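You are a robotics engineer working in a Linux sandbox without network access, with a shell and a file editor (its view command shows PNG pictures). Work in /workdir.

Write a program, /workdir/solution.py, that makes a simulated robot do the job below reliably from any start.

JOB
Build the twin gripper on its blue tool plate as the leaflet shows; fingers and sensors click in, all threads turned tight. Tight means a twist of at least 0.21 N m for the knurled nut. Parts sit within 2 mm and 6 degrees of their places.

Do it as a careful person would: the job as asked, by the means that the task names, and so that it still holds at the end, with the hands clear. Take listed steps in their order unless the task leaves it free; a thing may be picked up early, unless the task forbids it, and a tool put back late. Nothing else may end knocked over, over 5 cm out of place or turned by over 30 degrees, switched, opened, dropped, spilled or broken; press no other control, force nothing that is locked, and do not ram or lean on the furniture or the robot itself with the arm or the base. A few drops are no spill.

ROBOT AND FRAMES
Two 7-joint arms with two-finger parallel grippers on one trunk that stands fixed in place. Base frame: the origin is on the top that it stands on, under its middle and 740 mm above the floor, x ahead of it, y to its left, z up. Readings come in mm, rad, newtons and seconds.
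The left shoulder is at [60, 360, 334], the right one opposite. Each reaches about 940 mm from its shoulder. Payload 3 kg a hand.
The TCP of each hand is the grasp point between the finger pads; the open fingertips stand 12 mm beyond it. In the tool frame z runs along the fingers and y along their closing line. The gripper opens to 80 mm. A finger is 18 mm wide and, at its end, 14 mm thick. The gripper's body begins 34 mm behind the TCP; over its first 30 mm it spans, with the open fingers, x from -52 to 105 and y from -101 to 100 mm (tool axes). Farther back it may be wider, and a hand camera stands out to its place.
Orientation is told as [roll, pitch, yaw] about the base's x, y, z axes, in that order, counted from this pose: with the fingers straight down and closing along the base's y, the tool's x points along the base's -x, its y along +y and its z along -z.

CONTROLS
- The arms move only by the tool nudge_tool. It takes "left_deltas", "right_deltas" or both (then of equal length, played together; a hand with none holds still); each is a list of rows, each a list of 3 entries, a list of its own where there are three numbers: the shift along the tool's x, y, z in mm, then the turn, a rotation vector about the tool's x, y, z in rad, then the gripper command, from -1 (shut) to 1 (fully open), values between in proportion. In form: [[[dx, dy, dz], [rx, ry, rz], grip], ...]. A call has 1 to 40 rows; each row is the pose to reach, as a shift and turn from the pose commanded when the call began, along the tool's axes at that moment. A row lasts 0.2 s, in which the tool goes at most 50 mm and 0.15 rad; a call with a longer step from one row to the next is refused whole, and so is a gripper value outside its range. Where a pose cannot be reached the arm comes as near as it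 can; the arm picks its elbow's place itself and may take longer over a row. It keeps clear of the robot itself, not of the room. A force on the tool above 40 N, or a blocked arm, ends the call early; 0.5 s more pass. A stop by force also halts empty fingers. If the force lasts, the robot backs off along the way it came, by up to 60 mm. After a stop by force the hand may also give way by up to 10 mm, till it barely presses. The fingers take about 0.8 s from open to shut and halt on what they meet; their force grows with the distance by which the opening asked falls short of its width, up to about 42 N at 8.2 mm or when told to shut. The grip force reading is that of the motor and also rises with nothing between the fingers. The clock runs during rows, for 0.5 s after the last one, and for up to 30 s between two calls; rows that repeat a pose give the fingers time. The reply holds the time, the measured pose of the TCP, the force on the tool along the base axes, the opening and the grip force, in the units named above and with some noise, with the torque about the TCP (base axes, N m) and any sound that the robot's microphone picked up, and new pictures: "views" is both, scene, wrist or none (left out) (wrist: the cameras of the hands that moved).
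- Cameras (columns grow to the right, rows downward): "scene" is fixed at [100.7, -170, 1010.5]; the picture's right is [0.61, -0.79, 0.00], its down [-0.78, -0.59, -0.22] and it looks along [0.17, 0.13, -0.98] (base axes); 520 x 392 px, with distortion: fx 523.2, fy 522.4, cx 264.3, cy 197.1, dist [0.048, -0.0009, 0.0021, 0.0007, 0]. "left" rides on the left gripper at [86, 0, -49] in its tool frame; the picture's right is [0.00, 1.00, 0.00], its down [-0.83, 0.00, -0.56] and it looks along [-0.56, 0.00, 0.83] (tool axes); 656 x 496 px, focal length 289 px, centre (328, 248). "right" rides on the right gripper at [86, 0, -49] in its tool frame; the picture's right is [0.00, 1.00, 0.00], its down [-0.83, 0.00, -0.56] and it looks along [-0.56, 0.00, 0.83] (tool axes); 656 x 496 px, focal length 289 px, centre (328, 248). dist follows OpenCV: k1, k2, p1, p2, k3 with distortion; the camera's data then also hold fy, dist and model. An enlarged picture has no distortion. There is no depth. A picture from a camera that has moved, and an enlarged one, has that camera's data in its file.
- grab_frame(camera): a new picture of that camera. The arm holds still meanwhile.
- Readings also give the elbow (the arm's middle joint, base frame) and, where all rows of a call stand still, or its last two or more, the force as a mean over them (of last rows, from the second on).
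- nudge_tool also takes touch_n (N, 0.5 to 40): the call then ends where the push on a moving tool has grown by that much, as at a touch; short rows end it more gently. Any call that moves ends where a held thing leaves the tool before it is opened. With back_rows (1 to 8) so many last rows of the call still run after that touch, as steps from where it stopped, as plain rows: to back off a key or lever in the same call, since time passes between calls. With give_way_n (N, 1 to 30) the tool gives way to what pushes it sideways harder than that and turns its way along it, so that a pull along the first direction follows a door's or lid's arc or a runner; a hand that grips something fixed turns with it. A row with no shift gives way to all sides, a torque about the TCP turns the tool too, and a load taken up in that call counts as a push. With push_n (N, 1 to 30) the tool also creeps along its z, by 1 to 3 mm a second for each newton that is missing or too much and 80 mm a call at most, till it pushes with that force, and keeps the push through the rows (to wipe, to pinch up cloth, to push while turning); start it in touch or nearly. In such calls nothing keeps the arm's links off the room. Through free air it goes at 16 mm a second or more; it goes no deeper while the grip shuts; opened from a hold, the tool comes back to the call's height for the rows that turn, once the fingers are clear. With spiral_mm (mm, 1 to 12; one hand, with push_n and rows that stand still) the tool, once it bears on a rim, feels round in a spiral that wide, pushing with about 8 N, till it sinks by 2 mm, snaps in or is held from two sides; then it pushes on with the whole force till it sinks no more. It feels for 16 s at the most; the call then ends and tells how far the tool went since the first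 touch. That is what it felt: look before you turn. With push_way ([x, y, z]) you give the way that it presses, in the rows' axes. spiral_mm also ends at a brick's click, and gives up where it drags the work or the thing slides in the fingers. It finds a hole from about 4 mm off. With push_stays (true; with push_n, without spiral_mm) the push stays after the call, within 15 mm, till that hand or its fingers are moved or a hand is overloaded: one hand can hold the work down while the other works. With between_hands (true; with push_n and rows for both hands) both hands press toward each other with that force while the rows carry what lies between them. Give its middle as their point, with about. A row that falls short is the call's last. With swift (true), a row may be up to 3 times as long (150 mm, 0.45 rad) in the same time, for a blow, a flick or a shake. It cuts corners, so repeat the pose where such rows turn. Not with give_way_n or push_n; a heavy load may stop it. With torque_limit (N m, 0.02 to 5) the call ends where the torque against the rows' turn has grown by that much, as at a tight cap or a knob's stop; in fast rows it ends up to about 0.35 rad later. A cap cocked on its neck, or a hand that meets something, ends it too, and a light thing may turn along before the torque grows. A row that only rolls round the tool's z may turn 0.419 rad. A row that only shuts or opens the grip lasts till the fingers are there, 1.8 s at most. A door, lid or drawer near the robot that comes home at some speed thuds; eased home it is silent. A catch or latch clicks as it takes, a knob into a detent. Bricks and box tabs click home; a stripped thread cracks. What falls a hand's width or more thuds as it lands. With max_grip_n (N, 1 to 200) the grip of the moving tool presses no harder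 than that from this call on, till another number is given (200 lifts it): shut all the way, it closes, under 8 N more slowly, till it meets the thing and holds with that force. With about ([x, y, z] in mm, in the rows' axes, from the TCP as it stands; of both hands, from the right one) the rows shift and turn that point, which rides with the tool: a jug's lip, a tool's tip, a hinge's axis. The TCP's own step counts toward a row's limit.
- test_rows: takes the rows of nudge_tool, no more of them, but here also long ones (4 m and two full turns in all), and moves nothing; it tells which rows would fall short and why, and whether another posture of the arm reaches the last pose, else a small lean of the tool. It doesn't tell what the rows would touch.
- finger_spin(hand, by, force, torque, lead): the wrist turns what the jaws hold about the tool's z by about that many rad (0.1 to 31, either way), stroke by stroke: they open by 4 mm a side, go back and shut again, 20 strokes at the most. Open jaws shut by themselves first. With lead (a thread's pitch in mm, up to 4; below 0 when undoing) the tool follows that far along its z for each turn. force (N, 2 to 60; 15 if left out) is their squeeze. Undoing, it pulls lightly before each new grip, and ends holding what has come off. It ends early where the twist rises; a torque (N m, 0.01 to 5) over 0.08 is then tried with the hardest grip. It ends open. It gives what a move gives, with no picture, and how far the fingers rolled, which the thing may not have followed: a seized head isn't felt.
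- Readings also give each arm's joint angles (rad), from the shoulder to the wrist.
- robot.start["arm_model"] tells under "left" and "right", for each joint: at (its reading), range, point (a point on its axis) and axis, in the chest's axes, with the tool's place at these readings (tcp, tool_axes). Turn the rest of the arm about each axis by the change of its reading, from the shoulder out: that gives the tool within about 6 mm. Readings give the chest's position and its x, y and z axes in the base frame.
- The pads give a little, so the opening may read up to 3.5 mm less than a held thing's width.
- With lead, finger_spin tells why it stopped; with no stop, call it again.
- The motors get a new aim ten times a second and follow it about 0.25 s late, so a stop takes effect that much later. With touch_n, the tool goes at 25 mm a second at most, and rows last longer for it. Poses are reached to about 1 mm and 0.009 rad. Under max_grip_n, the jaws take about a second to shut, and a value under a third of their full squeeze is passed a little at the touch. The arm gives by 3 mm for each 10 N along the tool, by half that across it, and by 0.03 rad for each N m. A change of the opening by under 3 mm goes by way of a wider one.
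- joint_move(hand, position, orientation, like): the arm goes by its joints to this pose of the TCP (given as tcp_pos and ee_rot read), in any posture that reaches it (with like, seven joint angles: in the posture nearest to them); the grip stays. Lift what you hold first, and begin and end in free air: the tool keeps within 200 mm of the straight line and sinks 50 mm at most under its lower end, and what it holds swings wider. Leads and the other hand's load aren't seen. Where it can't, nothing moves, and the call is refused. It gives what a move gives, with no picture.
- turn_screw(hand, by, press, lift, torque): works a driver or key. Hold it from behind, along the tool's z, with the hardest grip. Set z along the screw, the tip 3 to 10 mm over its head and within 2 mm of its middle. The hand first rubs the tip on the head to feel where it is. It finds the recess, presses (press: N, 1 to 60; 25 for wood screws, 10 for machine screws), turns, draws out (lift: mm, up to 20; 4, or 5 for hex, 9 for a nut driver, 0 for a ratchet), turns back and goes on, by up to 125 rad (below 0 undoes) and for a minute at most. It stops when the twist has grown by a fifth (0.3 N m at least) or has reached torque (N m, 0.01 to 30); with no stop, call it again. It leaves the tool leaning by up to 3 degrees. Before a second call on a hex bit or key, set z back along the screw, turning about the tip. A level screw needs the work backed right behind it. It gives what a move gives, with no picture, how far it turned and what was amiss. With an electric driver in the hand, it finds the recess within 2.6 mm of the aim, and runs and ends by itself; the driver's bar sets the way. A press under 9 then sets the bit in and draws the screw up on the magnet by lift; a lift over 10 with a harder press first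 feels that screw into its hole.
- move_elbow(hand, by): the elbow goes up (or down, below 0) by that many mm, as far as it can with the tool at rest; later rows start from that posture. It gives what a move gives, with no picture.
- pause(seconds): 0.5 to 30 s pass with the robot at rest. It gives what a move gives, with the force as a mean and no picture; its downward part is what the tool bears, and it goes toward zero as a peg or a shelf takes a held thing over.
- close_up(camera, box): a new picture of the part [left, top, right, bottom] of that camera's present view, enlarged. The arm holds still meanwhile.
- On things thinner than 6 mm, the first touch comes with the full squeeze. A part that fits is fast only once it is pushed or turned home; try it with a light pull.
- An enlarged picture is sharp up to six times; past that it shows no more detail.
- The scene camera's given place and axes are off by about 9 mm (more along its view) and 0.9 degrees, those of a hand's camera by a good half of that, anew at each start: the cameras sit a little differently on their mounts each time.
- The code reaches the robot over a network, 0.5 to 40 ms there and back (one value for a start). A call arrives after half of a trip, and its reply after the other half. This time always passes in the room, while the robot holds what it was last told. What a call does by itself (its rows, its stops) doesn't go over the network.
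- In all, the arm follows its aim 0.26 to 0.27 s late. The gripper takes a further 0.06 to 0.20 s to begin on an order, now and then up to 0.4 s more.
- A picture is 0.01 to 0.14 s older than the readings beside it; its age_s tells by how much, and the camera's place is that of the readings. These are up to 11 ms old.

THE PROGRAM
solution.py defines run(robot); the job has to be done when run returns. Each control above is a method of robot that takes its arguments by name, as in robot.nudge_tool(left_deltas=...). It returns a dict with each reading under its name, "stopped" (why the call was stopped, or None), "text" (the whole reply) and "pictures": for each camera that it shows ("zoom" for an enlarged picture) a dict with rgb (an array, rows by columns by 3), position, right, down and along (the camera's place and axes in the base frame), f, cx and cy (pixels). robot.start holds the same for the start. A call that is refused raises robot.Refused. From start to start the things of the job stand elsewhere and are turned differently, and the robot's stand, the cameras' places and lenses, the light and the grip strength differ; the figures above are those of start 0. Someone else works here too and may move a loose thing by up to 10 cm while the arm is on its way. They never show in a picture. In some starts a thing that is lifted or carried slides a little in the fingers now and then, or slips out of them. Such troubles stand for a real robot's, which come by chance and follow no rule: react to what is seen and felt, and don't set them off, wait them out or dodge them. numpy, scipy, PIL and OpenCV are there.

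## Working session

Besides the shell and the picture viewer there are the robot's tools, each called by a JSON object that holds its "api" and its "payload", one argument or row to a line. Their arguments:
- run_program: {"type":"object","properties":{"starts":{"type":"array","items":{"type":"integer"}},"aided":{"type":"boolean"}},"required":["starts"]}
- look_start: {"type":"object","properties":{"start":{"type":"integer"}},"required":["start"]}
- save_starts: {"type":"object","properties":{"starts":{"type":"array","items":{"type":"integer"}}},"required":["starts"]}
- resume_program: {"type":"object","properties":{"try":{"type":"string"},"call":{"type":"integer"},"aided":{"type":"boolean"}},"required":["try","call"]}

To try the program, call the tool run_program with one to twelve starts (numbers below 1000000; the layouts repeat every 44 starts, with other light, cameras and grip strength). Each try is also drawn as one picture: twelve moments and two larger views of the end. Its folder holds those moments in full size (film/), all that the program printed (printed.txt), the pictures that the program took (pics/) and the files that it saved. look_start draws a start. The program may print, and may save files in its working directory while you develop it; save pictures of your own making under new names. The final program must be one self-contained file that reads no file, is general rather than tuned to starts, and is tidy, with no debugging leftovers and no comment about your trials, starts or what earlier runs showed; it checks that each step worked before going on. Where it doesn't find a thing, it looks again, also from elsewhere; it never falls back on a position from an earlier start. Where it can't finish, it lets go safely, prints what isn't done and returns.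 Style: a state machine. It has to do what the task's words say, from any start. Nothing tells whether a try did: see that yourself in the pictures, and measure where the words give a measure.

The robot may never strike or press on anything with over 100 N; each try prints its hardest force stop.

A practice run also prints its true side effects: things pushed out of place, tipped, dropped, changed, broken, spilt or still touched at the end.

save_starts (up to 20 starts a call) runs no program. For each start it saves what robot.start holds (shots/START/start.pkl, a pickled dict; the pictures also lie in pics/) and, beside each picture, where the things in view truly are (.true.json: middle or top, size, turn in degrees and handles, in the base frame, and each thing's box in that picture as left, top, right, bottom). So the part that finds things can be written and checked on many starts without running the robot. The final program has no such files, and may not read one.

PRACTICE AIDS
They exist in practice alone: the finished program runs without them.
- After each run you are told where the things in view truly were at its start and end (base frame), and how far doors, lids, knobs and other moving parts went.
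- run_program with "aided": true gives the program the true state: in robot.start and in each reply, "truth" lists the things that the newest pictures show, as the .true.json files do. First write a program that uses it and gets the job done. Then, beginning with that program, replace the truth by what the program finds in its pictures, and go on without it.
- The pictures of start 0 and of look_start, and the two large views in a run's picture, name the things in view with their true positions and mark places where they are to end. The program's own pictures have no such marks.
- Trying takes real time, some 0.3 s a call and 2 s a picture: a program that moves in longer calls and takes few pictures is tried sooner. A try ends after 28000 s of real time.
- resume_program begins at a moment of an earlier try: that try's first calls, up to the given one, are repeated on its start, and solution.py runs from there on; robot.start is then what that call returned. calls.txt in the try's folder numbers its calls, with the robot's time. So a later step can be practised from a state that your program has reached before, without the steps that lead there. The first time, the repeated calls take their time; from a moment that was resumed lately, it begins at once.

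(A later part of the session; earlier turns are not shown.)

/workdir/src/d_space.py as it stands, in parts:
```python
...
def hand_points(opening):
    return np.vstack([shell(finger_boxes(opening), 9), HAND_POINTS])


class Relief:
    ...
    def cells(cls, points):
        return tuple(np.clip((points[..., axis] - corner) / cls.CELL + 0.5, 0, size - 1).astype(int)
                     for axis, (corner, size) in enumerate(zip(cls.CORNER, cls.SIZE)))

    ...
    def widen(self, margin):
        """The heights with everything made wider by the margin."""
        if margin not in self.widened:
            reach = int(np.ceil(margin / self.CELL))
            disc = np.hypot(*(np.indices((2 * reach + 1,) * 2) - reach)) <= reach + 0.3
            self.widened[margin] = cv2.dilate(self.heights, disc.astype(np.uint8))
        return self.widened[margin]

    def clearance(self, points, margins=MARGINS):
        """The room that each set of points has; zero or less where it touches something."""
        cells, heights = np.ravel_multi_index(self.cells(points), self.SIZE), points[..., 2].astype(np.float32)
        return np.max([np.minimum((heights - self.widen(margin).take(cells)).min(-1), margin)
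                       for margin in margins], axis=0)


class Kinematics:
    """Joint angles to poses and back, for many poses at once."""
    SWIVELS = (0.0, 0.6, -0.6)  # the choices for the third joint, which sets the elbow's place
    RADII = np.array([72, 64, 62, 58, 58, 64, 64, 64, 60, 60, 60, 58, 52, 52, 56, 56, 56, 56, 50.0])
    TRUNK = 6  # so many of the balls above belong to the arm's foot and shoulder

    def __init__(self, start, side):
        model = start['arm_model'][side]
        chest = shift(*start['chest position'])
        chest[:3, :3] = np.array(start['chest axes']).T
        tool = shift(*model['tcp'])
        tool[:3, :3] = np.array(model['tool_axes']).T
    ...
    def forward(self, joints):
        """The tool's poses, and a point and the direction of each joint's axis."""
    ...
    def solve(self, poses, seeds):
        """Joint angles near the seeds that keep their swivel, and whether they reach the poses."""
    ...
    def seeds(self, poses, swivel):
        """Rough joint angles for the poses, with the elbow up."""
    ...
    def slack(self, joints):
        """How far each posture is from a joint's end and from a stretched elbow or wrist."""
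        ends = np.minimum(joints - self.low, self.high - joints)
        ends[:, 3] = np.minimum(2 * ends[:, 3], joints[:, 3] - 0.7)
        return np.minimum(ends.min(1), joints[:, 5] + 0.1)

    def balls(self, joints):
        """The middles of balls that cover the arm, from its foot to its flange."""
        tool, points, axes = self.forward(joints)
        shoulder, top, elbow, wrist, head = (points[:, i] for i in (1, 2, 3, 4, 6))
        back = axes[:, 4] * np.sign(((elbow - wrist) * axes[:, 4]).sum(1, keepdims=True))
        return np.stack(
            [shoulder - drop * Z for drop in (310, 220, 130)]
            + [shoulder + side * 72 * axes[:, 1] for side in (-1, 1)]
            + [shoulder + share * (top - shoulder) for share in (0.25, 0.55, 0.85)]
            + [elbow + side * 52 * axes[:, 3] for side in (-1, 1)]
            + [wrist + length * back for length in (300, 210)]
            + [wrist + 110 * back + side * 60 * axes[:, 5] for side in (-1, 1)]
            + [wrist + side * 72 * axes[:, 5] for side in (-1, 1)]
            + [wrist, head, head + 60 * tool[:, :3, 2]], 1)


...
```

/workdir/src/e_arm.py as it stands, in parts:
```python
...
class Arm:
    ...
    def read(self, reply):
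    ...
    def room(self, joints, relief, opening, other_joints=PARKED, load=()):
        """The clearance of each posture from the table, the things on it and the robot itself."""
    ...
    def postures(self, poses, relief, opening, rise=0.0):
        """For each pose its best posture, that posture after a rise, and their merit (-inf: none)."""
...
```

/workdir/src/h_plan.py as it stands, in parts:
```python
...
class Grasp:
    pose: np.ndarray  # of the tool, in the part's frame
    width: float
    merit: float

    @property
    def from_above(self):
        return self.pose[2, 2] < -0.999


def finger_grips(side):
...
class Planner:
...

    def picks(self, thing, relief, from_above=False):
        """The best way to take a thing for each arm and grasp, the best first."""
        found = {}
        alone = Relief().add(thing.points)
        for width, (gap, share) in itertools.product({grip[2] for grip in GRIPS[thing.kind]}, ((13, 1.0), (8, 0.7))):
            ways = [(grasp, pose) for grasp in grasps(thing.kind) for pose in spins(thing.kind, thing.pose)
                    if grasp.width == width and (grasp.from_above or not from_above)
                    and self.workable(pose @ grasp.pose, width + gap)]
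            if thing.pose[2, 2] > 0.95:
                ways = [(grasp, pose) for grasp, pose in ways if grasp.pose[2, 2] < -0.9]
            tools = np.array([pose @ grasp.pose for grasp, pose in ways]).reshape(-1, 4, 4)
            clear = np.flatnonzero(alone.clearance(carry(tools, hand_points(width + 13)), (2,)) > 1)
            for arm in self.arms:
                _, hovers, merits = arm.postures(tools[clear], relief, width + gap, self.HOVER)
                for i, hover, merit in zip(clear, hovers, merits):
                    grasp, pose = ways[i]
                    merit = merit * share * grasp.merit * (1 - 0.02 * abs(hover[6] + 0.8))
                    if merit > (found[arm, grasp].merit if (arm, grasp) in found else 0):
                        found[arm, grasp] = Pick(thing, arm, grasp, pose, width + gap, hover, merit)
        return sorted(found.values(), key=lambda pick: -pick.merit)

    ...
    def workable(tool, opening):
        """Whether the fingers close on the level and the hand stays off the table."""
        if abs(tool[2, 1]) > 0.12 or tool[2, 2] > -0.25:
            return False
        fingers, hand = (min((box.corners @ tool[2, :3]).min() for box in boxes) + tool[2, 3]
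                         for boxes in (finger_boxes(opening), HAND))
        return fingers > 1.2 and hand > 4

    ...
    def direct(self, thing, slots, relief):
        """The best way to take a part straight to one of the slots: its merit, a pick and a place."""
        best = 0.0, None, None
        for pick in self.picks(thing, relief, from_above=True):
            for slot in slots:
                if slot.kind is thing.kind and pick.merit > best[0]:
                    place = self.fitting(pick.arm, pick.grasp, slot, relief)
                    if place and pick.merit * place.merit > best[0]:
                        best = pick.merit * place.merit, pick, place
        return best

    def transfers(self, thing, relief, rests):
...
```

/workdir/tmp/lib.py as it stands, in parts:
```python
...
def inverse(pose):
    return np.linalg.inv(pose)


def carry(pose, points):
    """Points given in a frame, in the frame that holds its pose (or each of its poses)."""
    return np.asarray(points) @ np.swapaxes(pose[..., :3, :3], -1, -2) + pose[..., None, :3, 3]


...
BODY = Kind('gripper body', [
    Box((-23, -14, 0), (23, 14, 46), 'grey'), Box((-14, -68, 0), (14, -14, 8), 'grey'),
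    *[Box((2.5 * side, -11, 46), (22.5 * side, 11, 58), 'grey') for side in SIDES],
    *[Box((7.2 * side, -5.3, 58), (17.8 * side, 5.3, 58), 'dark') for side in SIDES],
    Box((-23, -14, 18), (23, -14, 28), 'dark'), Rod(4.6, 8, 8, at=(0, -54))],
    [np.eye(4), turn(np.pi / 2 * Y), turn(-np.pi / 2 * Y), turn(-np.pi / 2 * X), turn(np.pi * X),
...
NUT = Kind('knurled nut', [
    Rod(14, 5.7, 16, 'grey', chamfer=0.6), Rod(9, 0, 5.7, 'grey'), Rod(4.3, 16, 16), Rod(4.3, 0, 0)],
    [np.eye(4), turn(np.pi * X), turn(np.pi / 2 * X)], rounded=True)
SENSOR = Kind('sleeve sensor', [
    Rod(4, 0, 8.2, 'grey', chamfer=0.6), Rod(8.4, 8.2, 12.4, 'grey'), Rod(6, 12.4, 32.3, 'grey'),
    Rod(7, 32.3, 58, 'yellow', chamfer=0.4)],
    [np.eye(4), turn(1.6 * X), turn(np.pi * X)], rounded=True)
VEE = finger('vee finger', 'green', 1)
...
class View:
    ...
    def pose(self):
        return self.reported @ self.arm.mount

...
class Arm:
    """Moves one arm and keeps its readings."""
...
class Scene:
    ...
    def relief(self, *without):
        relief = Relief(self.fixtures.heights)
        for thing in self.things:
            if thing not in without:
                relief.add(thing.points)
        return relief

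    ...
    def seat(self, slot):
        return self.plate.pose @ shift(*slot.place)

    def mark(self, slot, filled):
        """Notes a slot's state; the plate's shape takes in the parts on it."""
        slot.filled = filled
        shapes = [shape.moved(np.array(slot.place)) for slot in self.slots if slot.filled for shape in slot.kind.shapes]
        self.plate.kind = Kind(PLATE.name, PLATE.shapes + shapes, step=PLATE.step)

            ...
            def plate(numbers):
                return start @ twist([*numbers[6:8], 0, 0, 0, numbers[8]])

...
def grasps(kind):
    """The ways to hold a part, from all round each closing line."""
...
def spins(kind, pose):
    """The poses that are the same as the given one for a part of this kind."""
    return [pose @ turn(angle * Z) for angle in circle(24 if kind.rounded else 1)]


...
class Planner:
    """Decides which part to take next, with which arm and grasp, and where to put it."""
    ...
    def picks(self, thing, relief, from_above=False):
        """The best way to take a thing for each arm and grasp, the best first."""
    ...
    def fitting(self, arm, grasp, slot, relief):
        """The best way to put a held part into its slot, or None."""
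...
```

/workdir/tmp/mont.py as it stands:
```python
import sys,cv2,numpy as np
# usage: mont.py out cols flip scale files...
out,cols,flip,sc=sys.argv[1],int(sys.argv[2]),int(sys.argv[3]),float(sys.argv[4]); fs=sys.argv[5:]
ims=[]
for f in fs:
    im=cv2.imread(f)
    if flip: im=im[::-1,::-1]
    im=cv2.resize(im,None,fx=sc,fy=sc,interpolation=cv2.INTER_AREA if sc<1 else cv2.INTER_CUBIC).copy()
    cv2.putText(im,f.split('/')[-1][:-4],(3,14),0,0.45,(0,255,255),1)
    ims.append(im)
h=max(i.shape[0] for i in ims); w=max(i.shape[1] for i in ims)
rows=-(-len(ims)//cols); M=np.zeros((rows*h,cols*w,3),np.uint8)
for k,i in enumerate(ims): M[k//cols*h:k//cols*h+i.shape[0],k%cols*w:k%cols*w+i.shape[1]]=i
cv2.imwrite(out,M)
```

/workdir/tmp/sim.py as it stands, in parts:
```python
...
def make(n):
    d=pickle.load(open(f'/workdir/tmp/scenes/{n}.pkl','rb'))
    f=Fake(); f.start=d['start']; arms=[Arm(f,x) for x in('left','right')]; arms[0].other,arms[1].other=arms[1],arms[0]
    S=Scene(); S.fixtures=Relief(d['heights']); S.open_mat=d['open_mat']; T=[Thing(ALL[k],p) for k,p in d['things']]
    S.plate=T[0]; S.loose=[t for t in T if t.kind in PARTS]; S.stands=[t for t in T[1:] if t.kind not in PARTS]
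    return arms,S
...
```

```bash
cd /workdir/tmp; cat > dbg.py <<'EOF'
from sim import *
arms,S=make(0); P=Planner(S,arms)
for sl in S.slots[:6]: S.mark(sl,True)
for th in S.loose:
    if th.kind in (SENSOR,VEE,BODY,NUT):
        t0=time.time(); rel=S.relief(th); pk=P.picks(th,rel,True)
        print(th.kind.name,th.middle,len(grasps(th.kind)),round(time.time()-t0,1),[(p.arm.side[0],round(p.merit,2)) for p in pk])
rel=S.relief()
for sl in S.slots[6:]:
    for a in arms:
        print(sl,a.side,[ (lambda p:p and round(p.merit,2))(P.fitting(a,g,sl,rel)) for g in grasps(sl.kind) if g.from_above])
arms,S=make(0); P=Planner(S,arms)
for sl in S.slots[:3]: S.mark(sl,True)
rel=S.relief()
for sl in S.slots[3:4]:
    for a in arms:
        print(sl,a.side,[ (lambda p:p and round(p.merit,2))(P.fitting(a,g,sl,rel)) for g in grasps(sl.kind) if g.from_above])
EOF
timeout 200 python dbg.py
```

```text
knurled nut [258.45 119.94   8.  ] 96 0.4 [('r', np.float64(0.95)), ('r', np.float64(0.67))]
knurled nut [112.48 -67.59   8.  ] 96 0.3 []
sleeve sensor [198.33 -52.28  29.  ] 162 0.8 [('l', np.float64(0.9)), ('l', np.float64(0.72)), ('r', np.float64(0.65)), ('l', np.float64(0.63)), ('r', np.float64(0.55)), ('l', np.float64(0.51)), ('r', np.float64(0.46)), ('r', np.float64(0.39))]
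gripper body [378.82 146.63  29.  ] 286 1.1 [('r', np.float64(1.0)), ('r', np.float64(0.88)), ('r', np.float64(0.87)), ('l', np.float64(0.77)), ('r', np.float64(0.7)), ('l', np.float64(0.68)), ('l', np.float64(0.68)), ('r', np.float64(0.63)), ('r', np.float64(0.61)), ('r', np.float64(0.61)), ('l', np.float64(0.54)), ('l', np.float64(0.47)), ('l', np.float64(0.47)), ('r', np.float64(0.44))]
gripper body [139.26 126.93  29.  ] 286 0.3 []
sleeve sensor [ 195.12 -304.08   29.  ] 162 0.6 []
vee finger [ 286.03 -413.49   26.5 ] 500 0.9 []
vee finger [ 296.34 -306.86   26.5 ] 500 0.4 [('l', np.float64(0.66)), ('l', np.float64(0.54)), ('l', np.float64(0.5)), ('l', np.float64(0.39)), ('l', np.float64(0.39)), ('l', np.float64(0.37)), ('l', np.float64(0.27)), ('l', np.float64(0.27))]
the sleeve sensor on the left left [None, None, None, None]
the sleeve sensor on the left right [None, None, None, None]
the sleeve sensor on the right left [None, None, None, None]
the sleeve sensor on the right right [None, None, None, None]
the vee finger on the left left [np.float64(0.91), np.float64(0.97), np.float64(0.42), np.float64(0.43), np.float64(1.0), np.float64(1.0), None, None, np.float64(1.0), np.float64(1.0), np.float64(1.0), np.float64(1.0)]
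the vee finger on the left right [None, None, np.float64(0.91), np.float64(0.97), None, None, np.float64(1.0), np.float64(1.0), np.float64(1.0), np.float64(1.0), np.float64(1.0), np.float64(1.0)]
the vee finger on the right left [np.float64(0.91), np.float64(0.97), np.float64(0.71), np.float64(0.76), np.float64(1.0), np.float64(1.0), np.float64(0.76), np.float64(0.75), np.float64(1.0), np.float64(1.0), np.float64(1.0), np.float64(1.0)]
the vee finger on the right right [None, None, np.float64(0.86), np.float64(0.93), None, None, np.float64(1.0), np.float64(1.0), np.float64(0.99), np.float64(1.0), np.float64(0.99), np.float64(1.0)]
the flat finger on the left left [np.float64(0.91), np.float64(0.97), np.float64(0.49), np.float64(0.52), np.float64(1.0), np.float64(1.0), np.float64(0.48), np.float64(0.46), np.float64(1.0), np.float64(1.0), np.float64(1.0), np.float64(1.0)]
the flat finger on the left right [None, None, np.float64(0.91), np.float64(0.97), None, None, np.float64(1.0), np.float64(1.0), np.float64(1.0), np.float64(1.0), np.float64(1.0), np.float64(1.0)]
the flat finger on the right left [np.float64(0.91), np.float64(0.97), np.float64(0.74), np.float64(0.79), np.float64(1.0), np.float64(1.0), np.float64(0.79), np.float64(0.78), np.float64(1.0), np.float64(1.0), np.float64(1.0), np.float64(1.0)]
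the flat finger on the right right [None, None, np.float64(0.84), np.float64(0.91), None, None, np.float64(0.93), np.float64(0.93), np.float64(0.93), np.float64(0.93), np.float64(0.93), np.float64(0.93)]
the gripper body on the right left [np.float64(0.84), np.float64(0.89), np.float64(0.75), np.float64(0.8), np.float64(0.95), np.float64(1.0), np.float64(0.95), np.float64(1.0)]
the gripper body on the right right [None, None, np.float64(0.65), np.float64(0.69), np.float64(0.73), np.float64(0.77), np.float64(0.73), np.float64(0.77)]
```

```bash
cd /workdir/tmp; cat > dbg.py <<'EOF'
from sim import *
arms,S=make(0); P=Planner(S,arms)
for sl in S.slots[:6]: S.mark(sl,True)
rel=S.relief(); sl=S.slots[6]; g=[g for g in grasps(sl.kind) if g.from_above][0]
poses=np.array(spins(sl.kind,S.seat(sl)))@g.pose
print(sl.place,g.pose,rel.clearance(carry(poses,hand_points(21))))
pts=carry(poses[0],hand_points(21)); d=pts[:,2]-rel.widen(2)[rel.cells(pts)]; i=d.argmin(); print(hand_points(21)[i],carry(inverse(S.plate.pose),[pts[i]]),d[i])
print(arms[0].postures(poses,rel,21,33)[2])
EOF
timeout 200 python dbg.py
```

```text
(-52, 47, 4) [[ 0.  1.  0.  0.]
 [ 1.  0.  0.  0.]
 [ 0.  0. -1. 49.]
 [ 0.  0.  0.  1.]] [  8.    4.  -17.5 -29.5 -29.5 -29.5 -29.5 -29.5 -29.5 -29.5 -17.5   2.    8.    4.  -17.5 -29.5 -29.5 -29.5 -29.5 -29.5 -29.5 -29.5 -17.5   2. ]
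[-21.  -20.8 -35. ] [[-72.8  26.   88. ]] 17.999999999999986
[-inf -inf -inf -inf -inf -inf -inf -inf -inf -inf -inf -inf -inf -inf -inf -inf -inf -inf -inf -inf -inf -inf -inf -inf]
```

```bash
cd /workdir/tmp; cat >> dbg.py <<'EOF'
for a in arms:
    k=a.kinematics; ps=poses[[0,12]]
    q,ok=k.solve(ps,k.seeds(ps,0)); print(q,ok,k.slack(q),a.room(q,rel,21),k.low,k.high)
EOF
timeout 200 python dbg.py | tail -4
```

```text
[[ 0.89  0.39  0.    2.41 -0.    0.34 -2.14]
 [ 0.89  0.39  0.    2.41 -0.    0.34  1.  ]] [ True  True] [0.44 0.44] [-12. -12.] [-2.86 -1.73 -2.86  0.1  -2.86 -0.58 -3.65] [2.86 1.73 2.86 3.04 2.86 3.12 2.08]
[[ 0.83  0.34  0.    2.52 -0.    0.29 -2.42]
 [ 0.83  0.34  0.    2.52 -0.    0.29  0.72]] [ True  True] [0.39 0.39] [-12. -12.] [-2.86 -1.73 -2.86  0.1  -2.86 -0.58 -3.65] [2.86 1.73 2.86 3.04 2.86 3.12 2.08]
```

```bash
cd /workdir/tmp; cat >> dbg.py <<'EOF'
print(carry(inverse(ps[0]),k.balls(q)[0])[-8:]); print(carry(inverse(ps[0]),k.forward(q)[1][0]))
print(rel.clearance(carry(k.forward(q)[0],hand_points(21))))
o=a.other.kinematics; print(o.balls(Arm.PARKED[None])[0], o.sense, k.sense)
EOF
timeout 200 python dbg.py | tail -36
```

```text
 [ 0.83  0.34  0.    2.52 -0.    0.29  0.72]] [ True  True] [0.39 0.39] [-12. -12.] [-2.86 -1.73 -2.86  0.1  -2.86 -0.58 -3.65] [2.86 1.73 2.86 3.04 2.86 3.12 2.08]
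[[-110.97   97.37 -408.35]
 [ -50.05  123.74 -312.47]
 [-129.19   33.54 -312.47]
 [ -18.65  112.15 -207.  ]
 [-113.62    3.91 -207.  ]
 [ -66.14   58.03 -207.  ]
 [  -0.      0.   -100.  ]
 [  -0.      0.    -40.  ]]
[[-344.94  302.48 -280.9 ]
 [-344.94  302.48 -280.9 ]
 [-266.17  233.48 -579.05]
 [-207.64  182.13 -551.72]
 [ -66.14   58.03 -207.  ]
 [ -66.14   58.03 -207.  ]
 [  -0.      0.   -100.  ]]
[8. 8.]
[[ 59.86 360.02  23.9 ]
 [ 59.86 360.02 113.9 ]
 [ 59.86 360.02 203.9 ]
 [122.33 324.23 333.9 ]
 [ -2.61 395.82 333.9 ]
 [ 48.24 339.78 409.38]
 [ 34.31 315.48 499.95]
 [ 20.37 291.19 590.53]
 [ 97.74 321.53 660.24]
 [  7.51 373.24 660.24]
 [107.66 443.47 700.24]
 [148.35 514.48 662.78]
 [245.62 563.53 621.16]
 [141.5  623.2  621.16]
 [305.76 644.34 575.37]
 [180.83 715.95 575.38]
 [243.29 680.14 575.38]
 [287.09 756.62 468.51]
 [287.13 756.7  408.51]] -1.0 1.0
```

```bash
cd /workdir && python - <<'EOF'
s=open('src/d_space.py').read()
s=s.replace("[wrist, head, head + 60 * tool[:, :3, 2]], 1)","[wrist] + [head - length * tool[:, :3, 2] for length in (125, 55)], 1)")
s=s.replace("52, 52, 56, 56, 56, 56, 50.0]","52, 52, 56, 56, 56, 56, 48.0]") 
open('src/d_space.py','w').write(s)
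s=open('src/h_plan.py').read()
s=s.replace('''    @property
    def from_above(self):
        return self.pose[2, 2] < -0.999
''','''    @property
    def lean(self):
        """The angle between the fingers and the part's axis."""
        return np.arccos(np.clip(-self.pose[2, 2], -1, 1))
''')
s=s.replace("def picks(self, thing, relief, from_above=False):","def picks(self, thing, relief, lean=np.pi):")
s=s.replace('''                    if grasp.width == width and (grasp.from_above or not from_above)
                    and self.workable(pose @ grasp.pose, width + gap)]
            if thing.pose[2, 2] > 0.95:
                ways = [(grasp, pose) for grasp, pose in ways if grasp.pose[2, 2] < -0.9]
''','''                    if grasp.width == width and grasp.lean <= lean and self.workable(pose @ grasp.pose, width + gap)]
''')
s=s.replace('''                    merit = merit * share * grasp.merit * (1 - 0.02 * abs(hover[6] + 0.8))
''','''                    merit *= share * grasp.merit * tools[i, 2, 2] ** 2 * (1 - 0.02 * abs(hover[6] + 0.8))
''')
s=s.replace('''        for pick in self.picks(thing, relief, from_above=True):
            for slot in slots:
                if slot.kind is thing.kind and pick.merit > best[0]:
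                    place = self.fitting(pick.arm, pick.grasp, slot, relief)
                    if place and pick.merit * place.merit > best[0]:
                        best = pick.merit * place.merit, pick, place
        return best
''','''        for lean, share in ((0.01, 1.0), (0.8, 0.4))[:1 if thing.kind is NUT else 2]:
            for pick, slot in itertools.product(self.picks(thing, relief, lean), slots):
                if slot.kind is thing.kind and share * pick.merit > best[0]:
                    place = self.fitting(pick.arm, pick.grasp, slot, relief)
                    if place and share * pick.merit * place.merit > best[0]:
                        best = share * pick.merit * place.merit, pick, place
            if best[0] > 2 * self.GOOD:
                break
        return best
''')
open('src/h_plan.py','w').write(s)
EOF
cd tmp; (timeout 280 python sim.py 0 30 19 21 38 12 > o1.txt 2>&1 & sleep 2; timeout 280 python sim.py 4 40 3 13 16 2 > o2.txt 2>&1; wait); cat o1.txt o2.txt
```

```text
0 28s/6s lbus:57/42 rbus:37/38 rbod:88/84 rbod:66/77 rnut:97/30s60 lnut>set23:52/100 lnut:81/36s60 lsen:90/63 lsen:73/63 lvee:66/91 lfla:49/100 rfla:66/32 rvee:34/45
30 20s/6s lbus:51/38 rbus:56/33 lbod:87/81 rbod:89/74 lnut:76/33s60 lnut:33/35s60 lsen:99/63 STUCK(the sleeve sensor on the right,picks 0 at [ 156. -265.    8.]) lvee:98/91 lfla:48/100 lvee>set23:39/100 rvee:96/42 STUCK(the flat finger on the left,picks 0 at [ 185. -362.    8.])
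19 120s/64s rbus:46/30 STUCK(the centring bush on the right,picks 0 at [ 228. -323.   10.]) rbod:87/61 rbod:62/78 rnut:52/30s60 lnut>set0:100/100 rnut:82/28s60 rsen:85/33 rsen:26/32 lfla:48/85 rvee:26/79 rfla>set45:21/100 rfla:94/34 STUCK(the vee finger on the right,picks 0 at [ 100. -681.   26.])
21 13s/2s lbus:57/42 lbus:44/38 rbod:88/76 lbod:36/95 lnut:81/36s60 STUCK(the knurled nut on the left,picks 0 at [ 231. -239.    8.]) lsen:97/63 STUCK(the sleeve sensor on the left,picks 0 at [ 142. -223.    8.]) rvee:58/87 lfla:82/82 lfla:43/32 STUCK(the vee finger on the right,picks 0 at [ 187. -234.    8.])
38 53s/17s rbus:70/36 lbus:43/36 lbod:88/86 rbod:97/61 lnut:56/34s60 rnut>set15:83/100 lnut:83/33s60 lsen:100/53 lsen>set45:39/100 rsen:100/25 lfla:100/91 lfla:59/100 lvee>set45:17/100 lvee:100/45 lvee>set23:16/77 lvee:100/32
12 14s/2s lbus:43/42 lbus:62/34 rbod:89/90 rbod:82/70 rnut:83/36s60 rnut:68/31s60 lsen:99/63 rsen:70/56 lvee:88/91 lvee:80/91 rfla:69/45 lfla:78/32
4 139s/79s lbus:58/42 lbus:37/42 lbod:71/96 lbod:42/45 lnut:100/36s60 STUCK(the knurled nut on the right,picks 23 at [ 415. -451.    8.]) rsen:91/33 rsen:48/60 lfla:79/100 lvee:33/97 rvee>set31:59/100 lvee:95/45 rfla>set52:16/100 lfla:99/29
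40 41s/13s lbus:61/42 lbus:39/42 lbod:89/96 lbod:38/84 lnut:58/36s60 rnut>set15:92/100 lnut:87/33s60 lsen:76/63 rsen:91/39 lvee:78/100 lfla:39/100 rvee>set45:35/100 lvee:100/32 rfla>set45:19/100 lfla:100/28
3 57s/12s lbus:66/42 lbus:68/34 lbod:98/84 lbod:66/76 lnut:91/36s60 rnut>set0:99/100 lnut:88/36s60 lsen:100/58 lsen:91/41 lfla:58/73 rvee:43/29 rvee>set8:97/100 lvee:51/91 STUCK(the flat finger on the left,picks 0 at [ 349. -385.    8.])
```

```bash
cd /workdir; cat tmp/o2.txt | tail -3 | cut -c1-400; ls runs/014_start21/film; python tmp/mont.py tmp/a.png 3 0 1.0 $(ls runs/014_start21/film/*.png | sed -n '1p;3p;5p;7p;9p;11p')
```

```text
4 139s/79s lbus:58/42 lbus:37/42 lbod:71/96 lbod:42/45 lnut:100/36s60 STUCK(the knurled nut on the right,picks 23 at [ 415. -451.    8.]) rsen:91/33 rsen:48/60 lfla:79/100 lvee:33/97 rvee>set31:59/100 lvee:95/45 rfla>set52:16/100 lfla:99/29
40 41s/13s lbus:61/42 lbus:39/42 lbod:89/96 lbod:38/84 lnut:58/36s60 rnut>set15:92/100 lnut:87/33s60 lsen:76/63 rsen:91/39 lvee:78/100 lfla:39/100 rvee>set45:35/100 lvee:100/32 rfla>set45:19/100 lfla:100/28
3 57s/12s lbus:66/42 lbus:68/34 lbod:98/84 lbod:66/76 lnut:91/36s60 rnut>set0:99/100 lnut:88/36s60 lsen:100/58 lsen:91/41 lfla:58/73 rvee:43/29 rvee>set8:97/100 lvee:51/91 STUCK(the flat finger on the left,picks 0 at [ 349. -385.    8.])
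00_0s.png
01_6s.png
02_11s.png
03_17s.png
04_23s.png
05_29s.png
06_35s.png
07_40s.png
08_47s.png
09_58s.png
10_67s.png
11_67s.png
```

View /workdir/tmp/a.png

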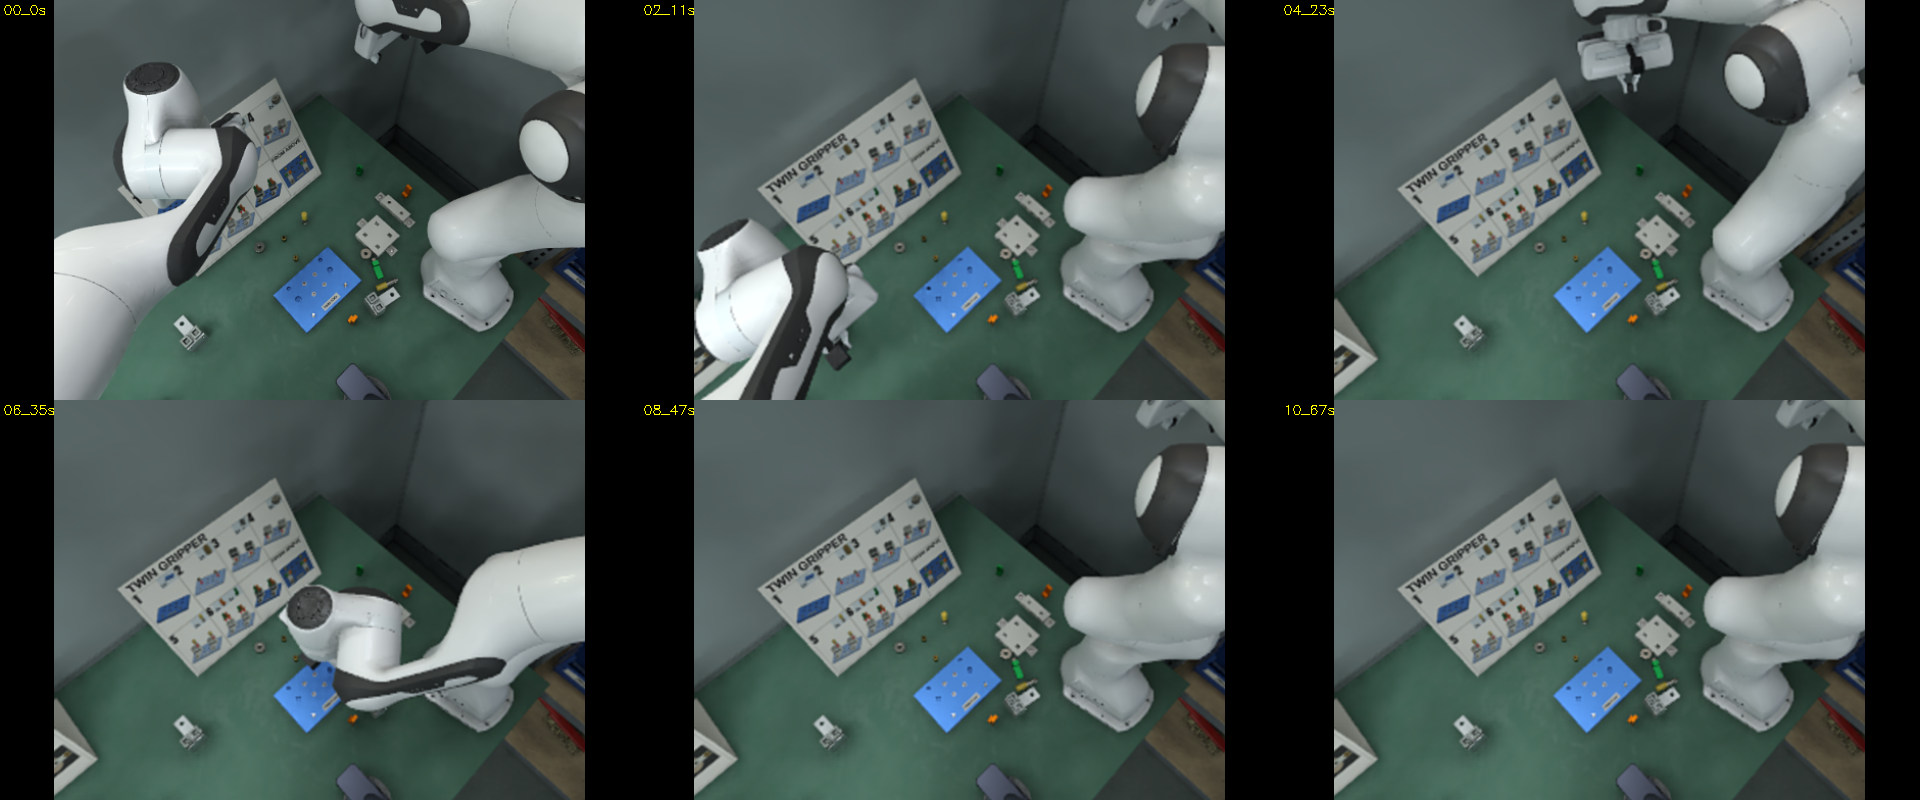

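```bash
cd /workdir; python tmp/mont.py tmp/a.png 3 0 0.9 runs/014_start19/film/00_0s.png runs/014_start40/film/00_0s.png runs/013_start30/film/00_0s.png runs/014_start19/pics/000_right.png runs/014_start40/pics/000_right.png $(ls runs/014_start19/pics/*right.png | tail -1)
```

```text
(no output)
```

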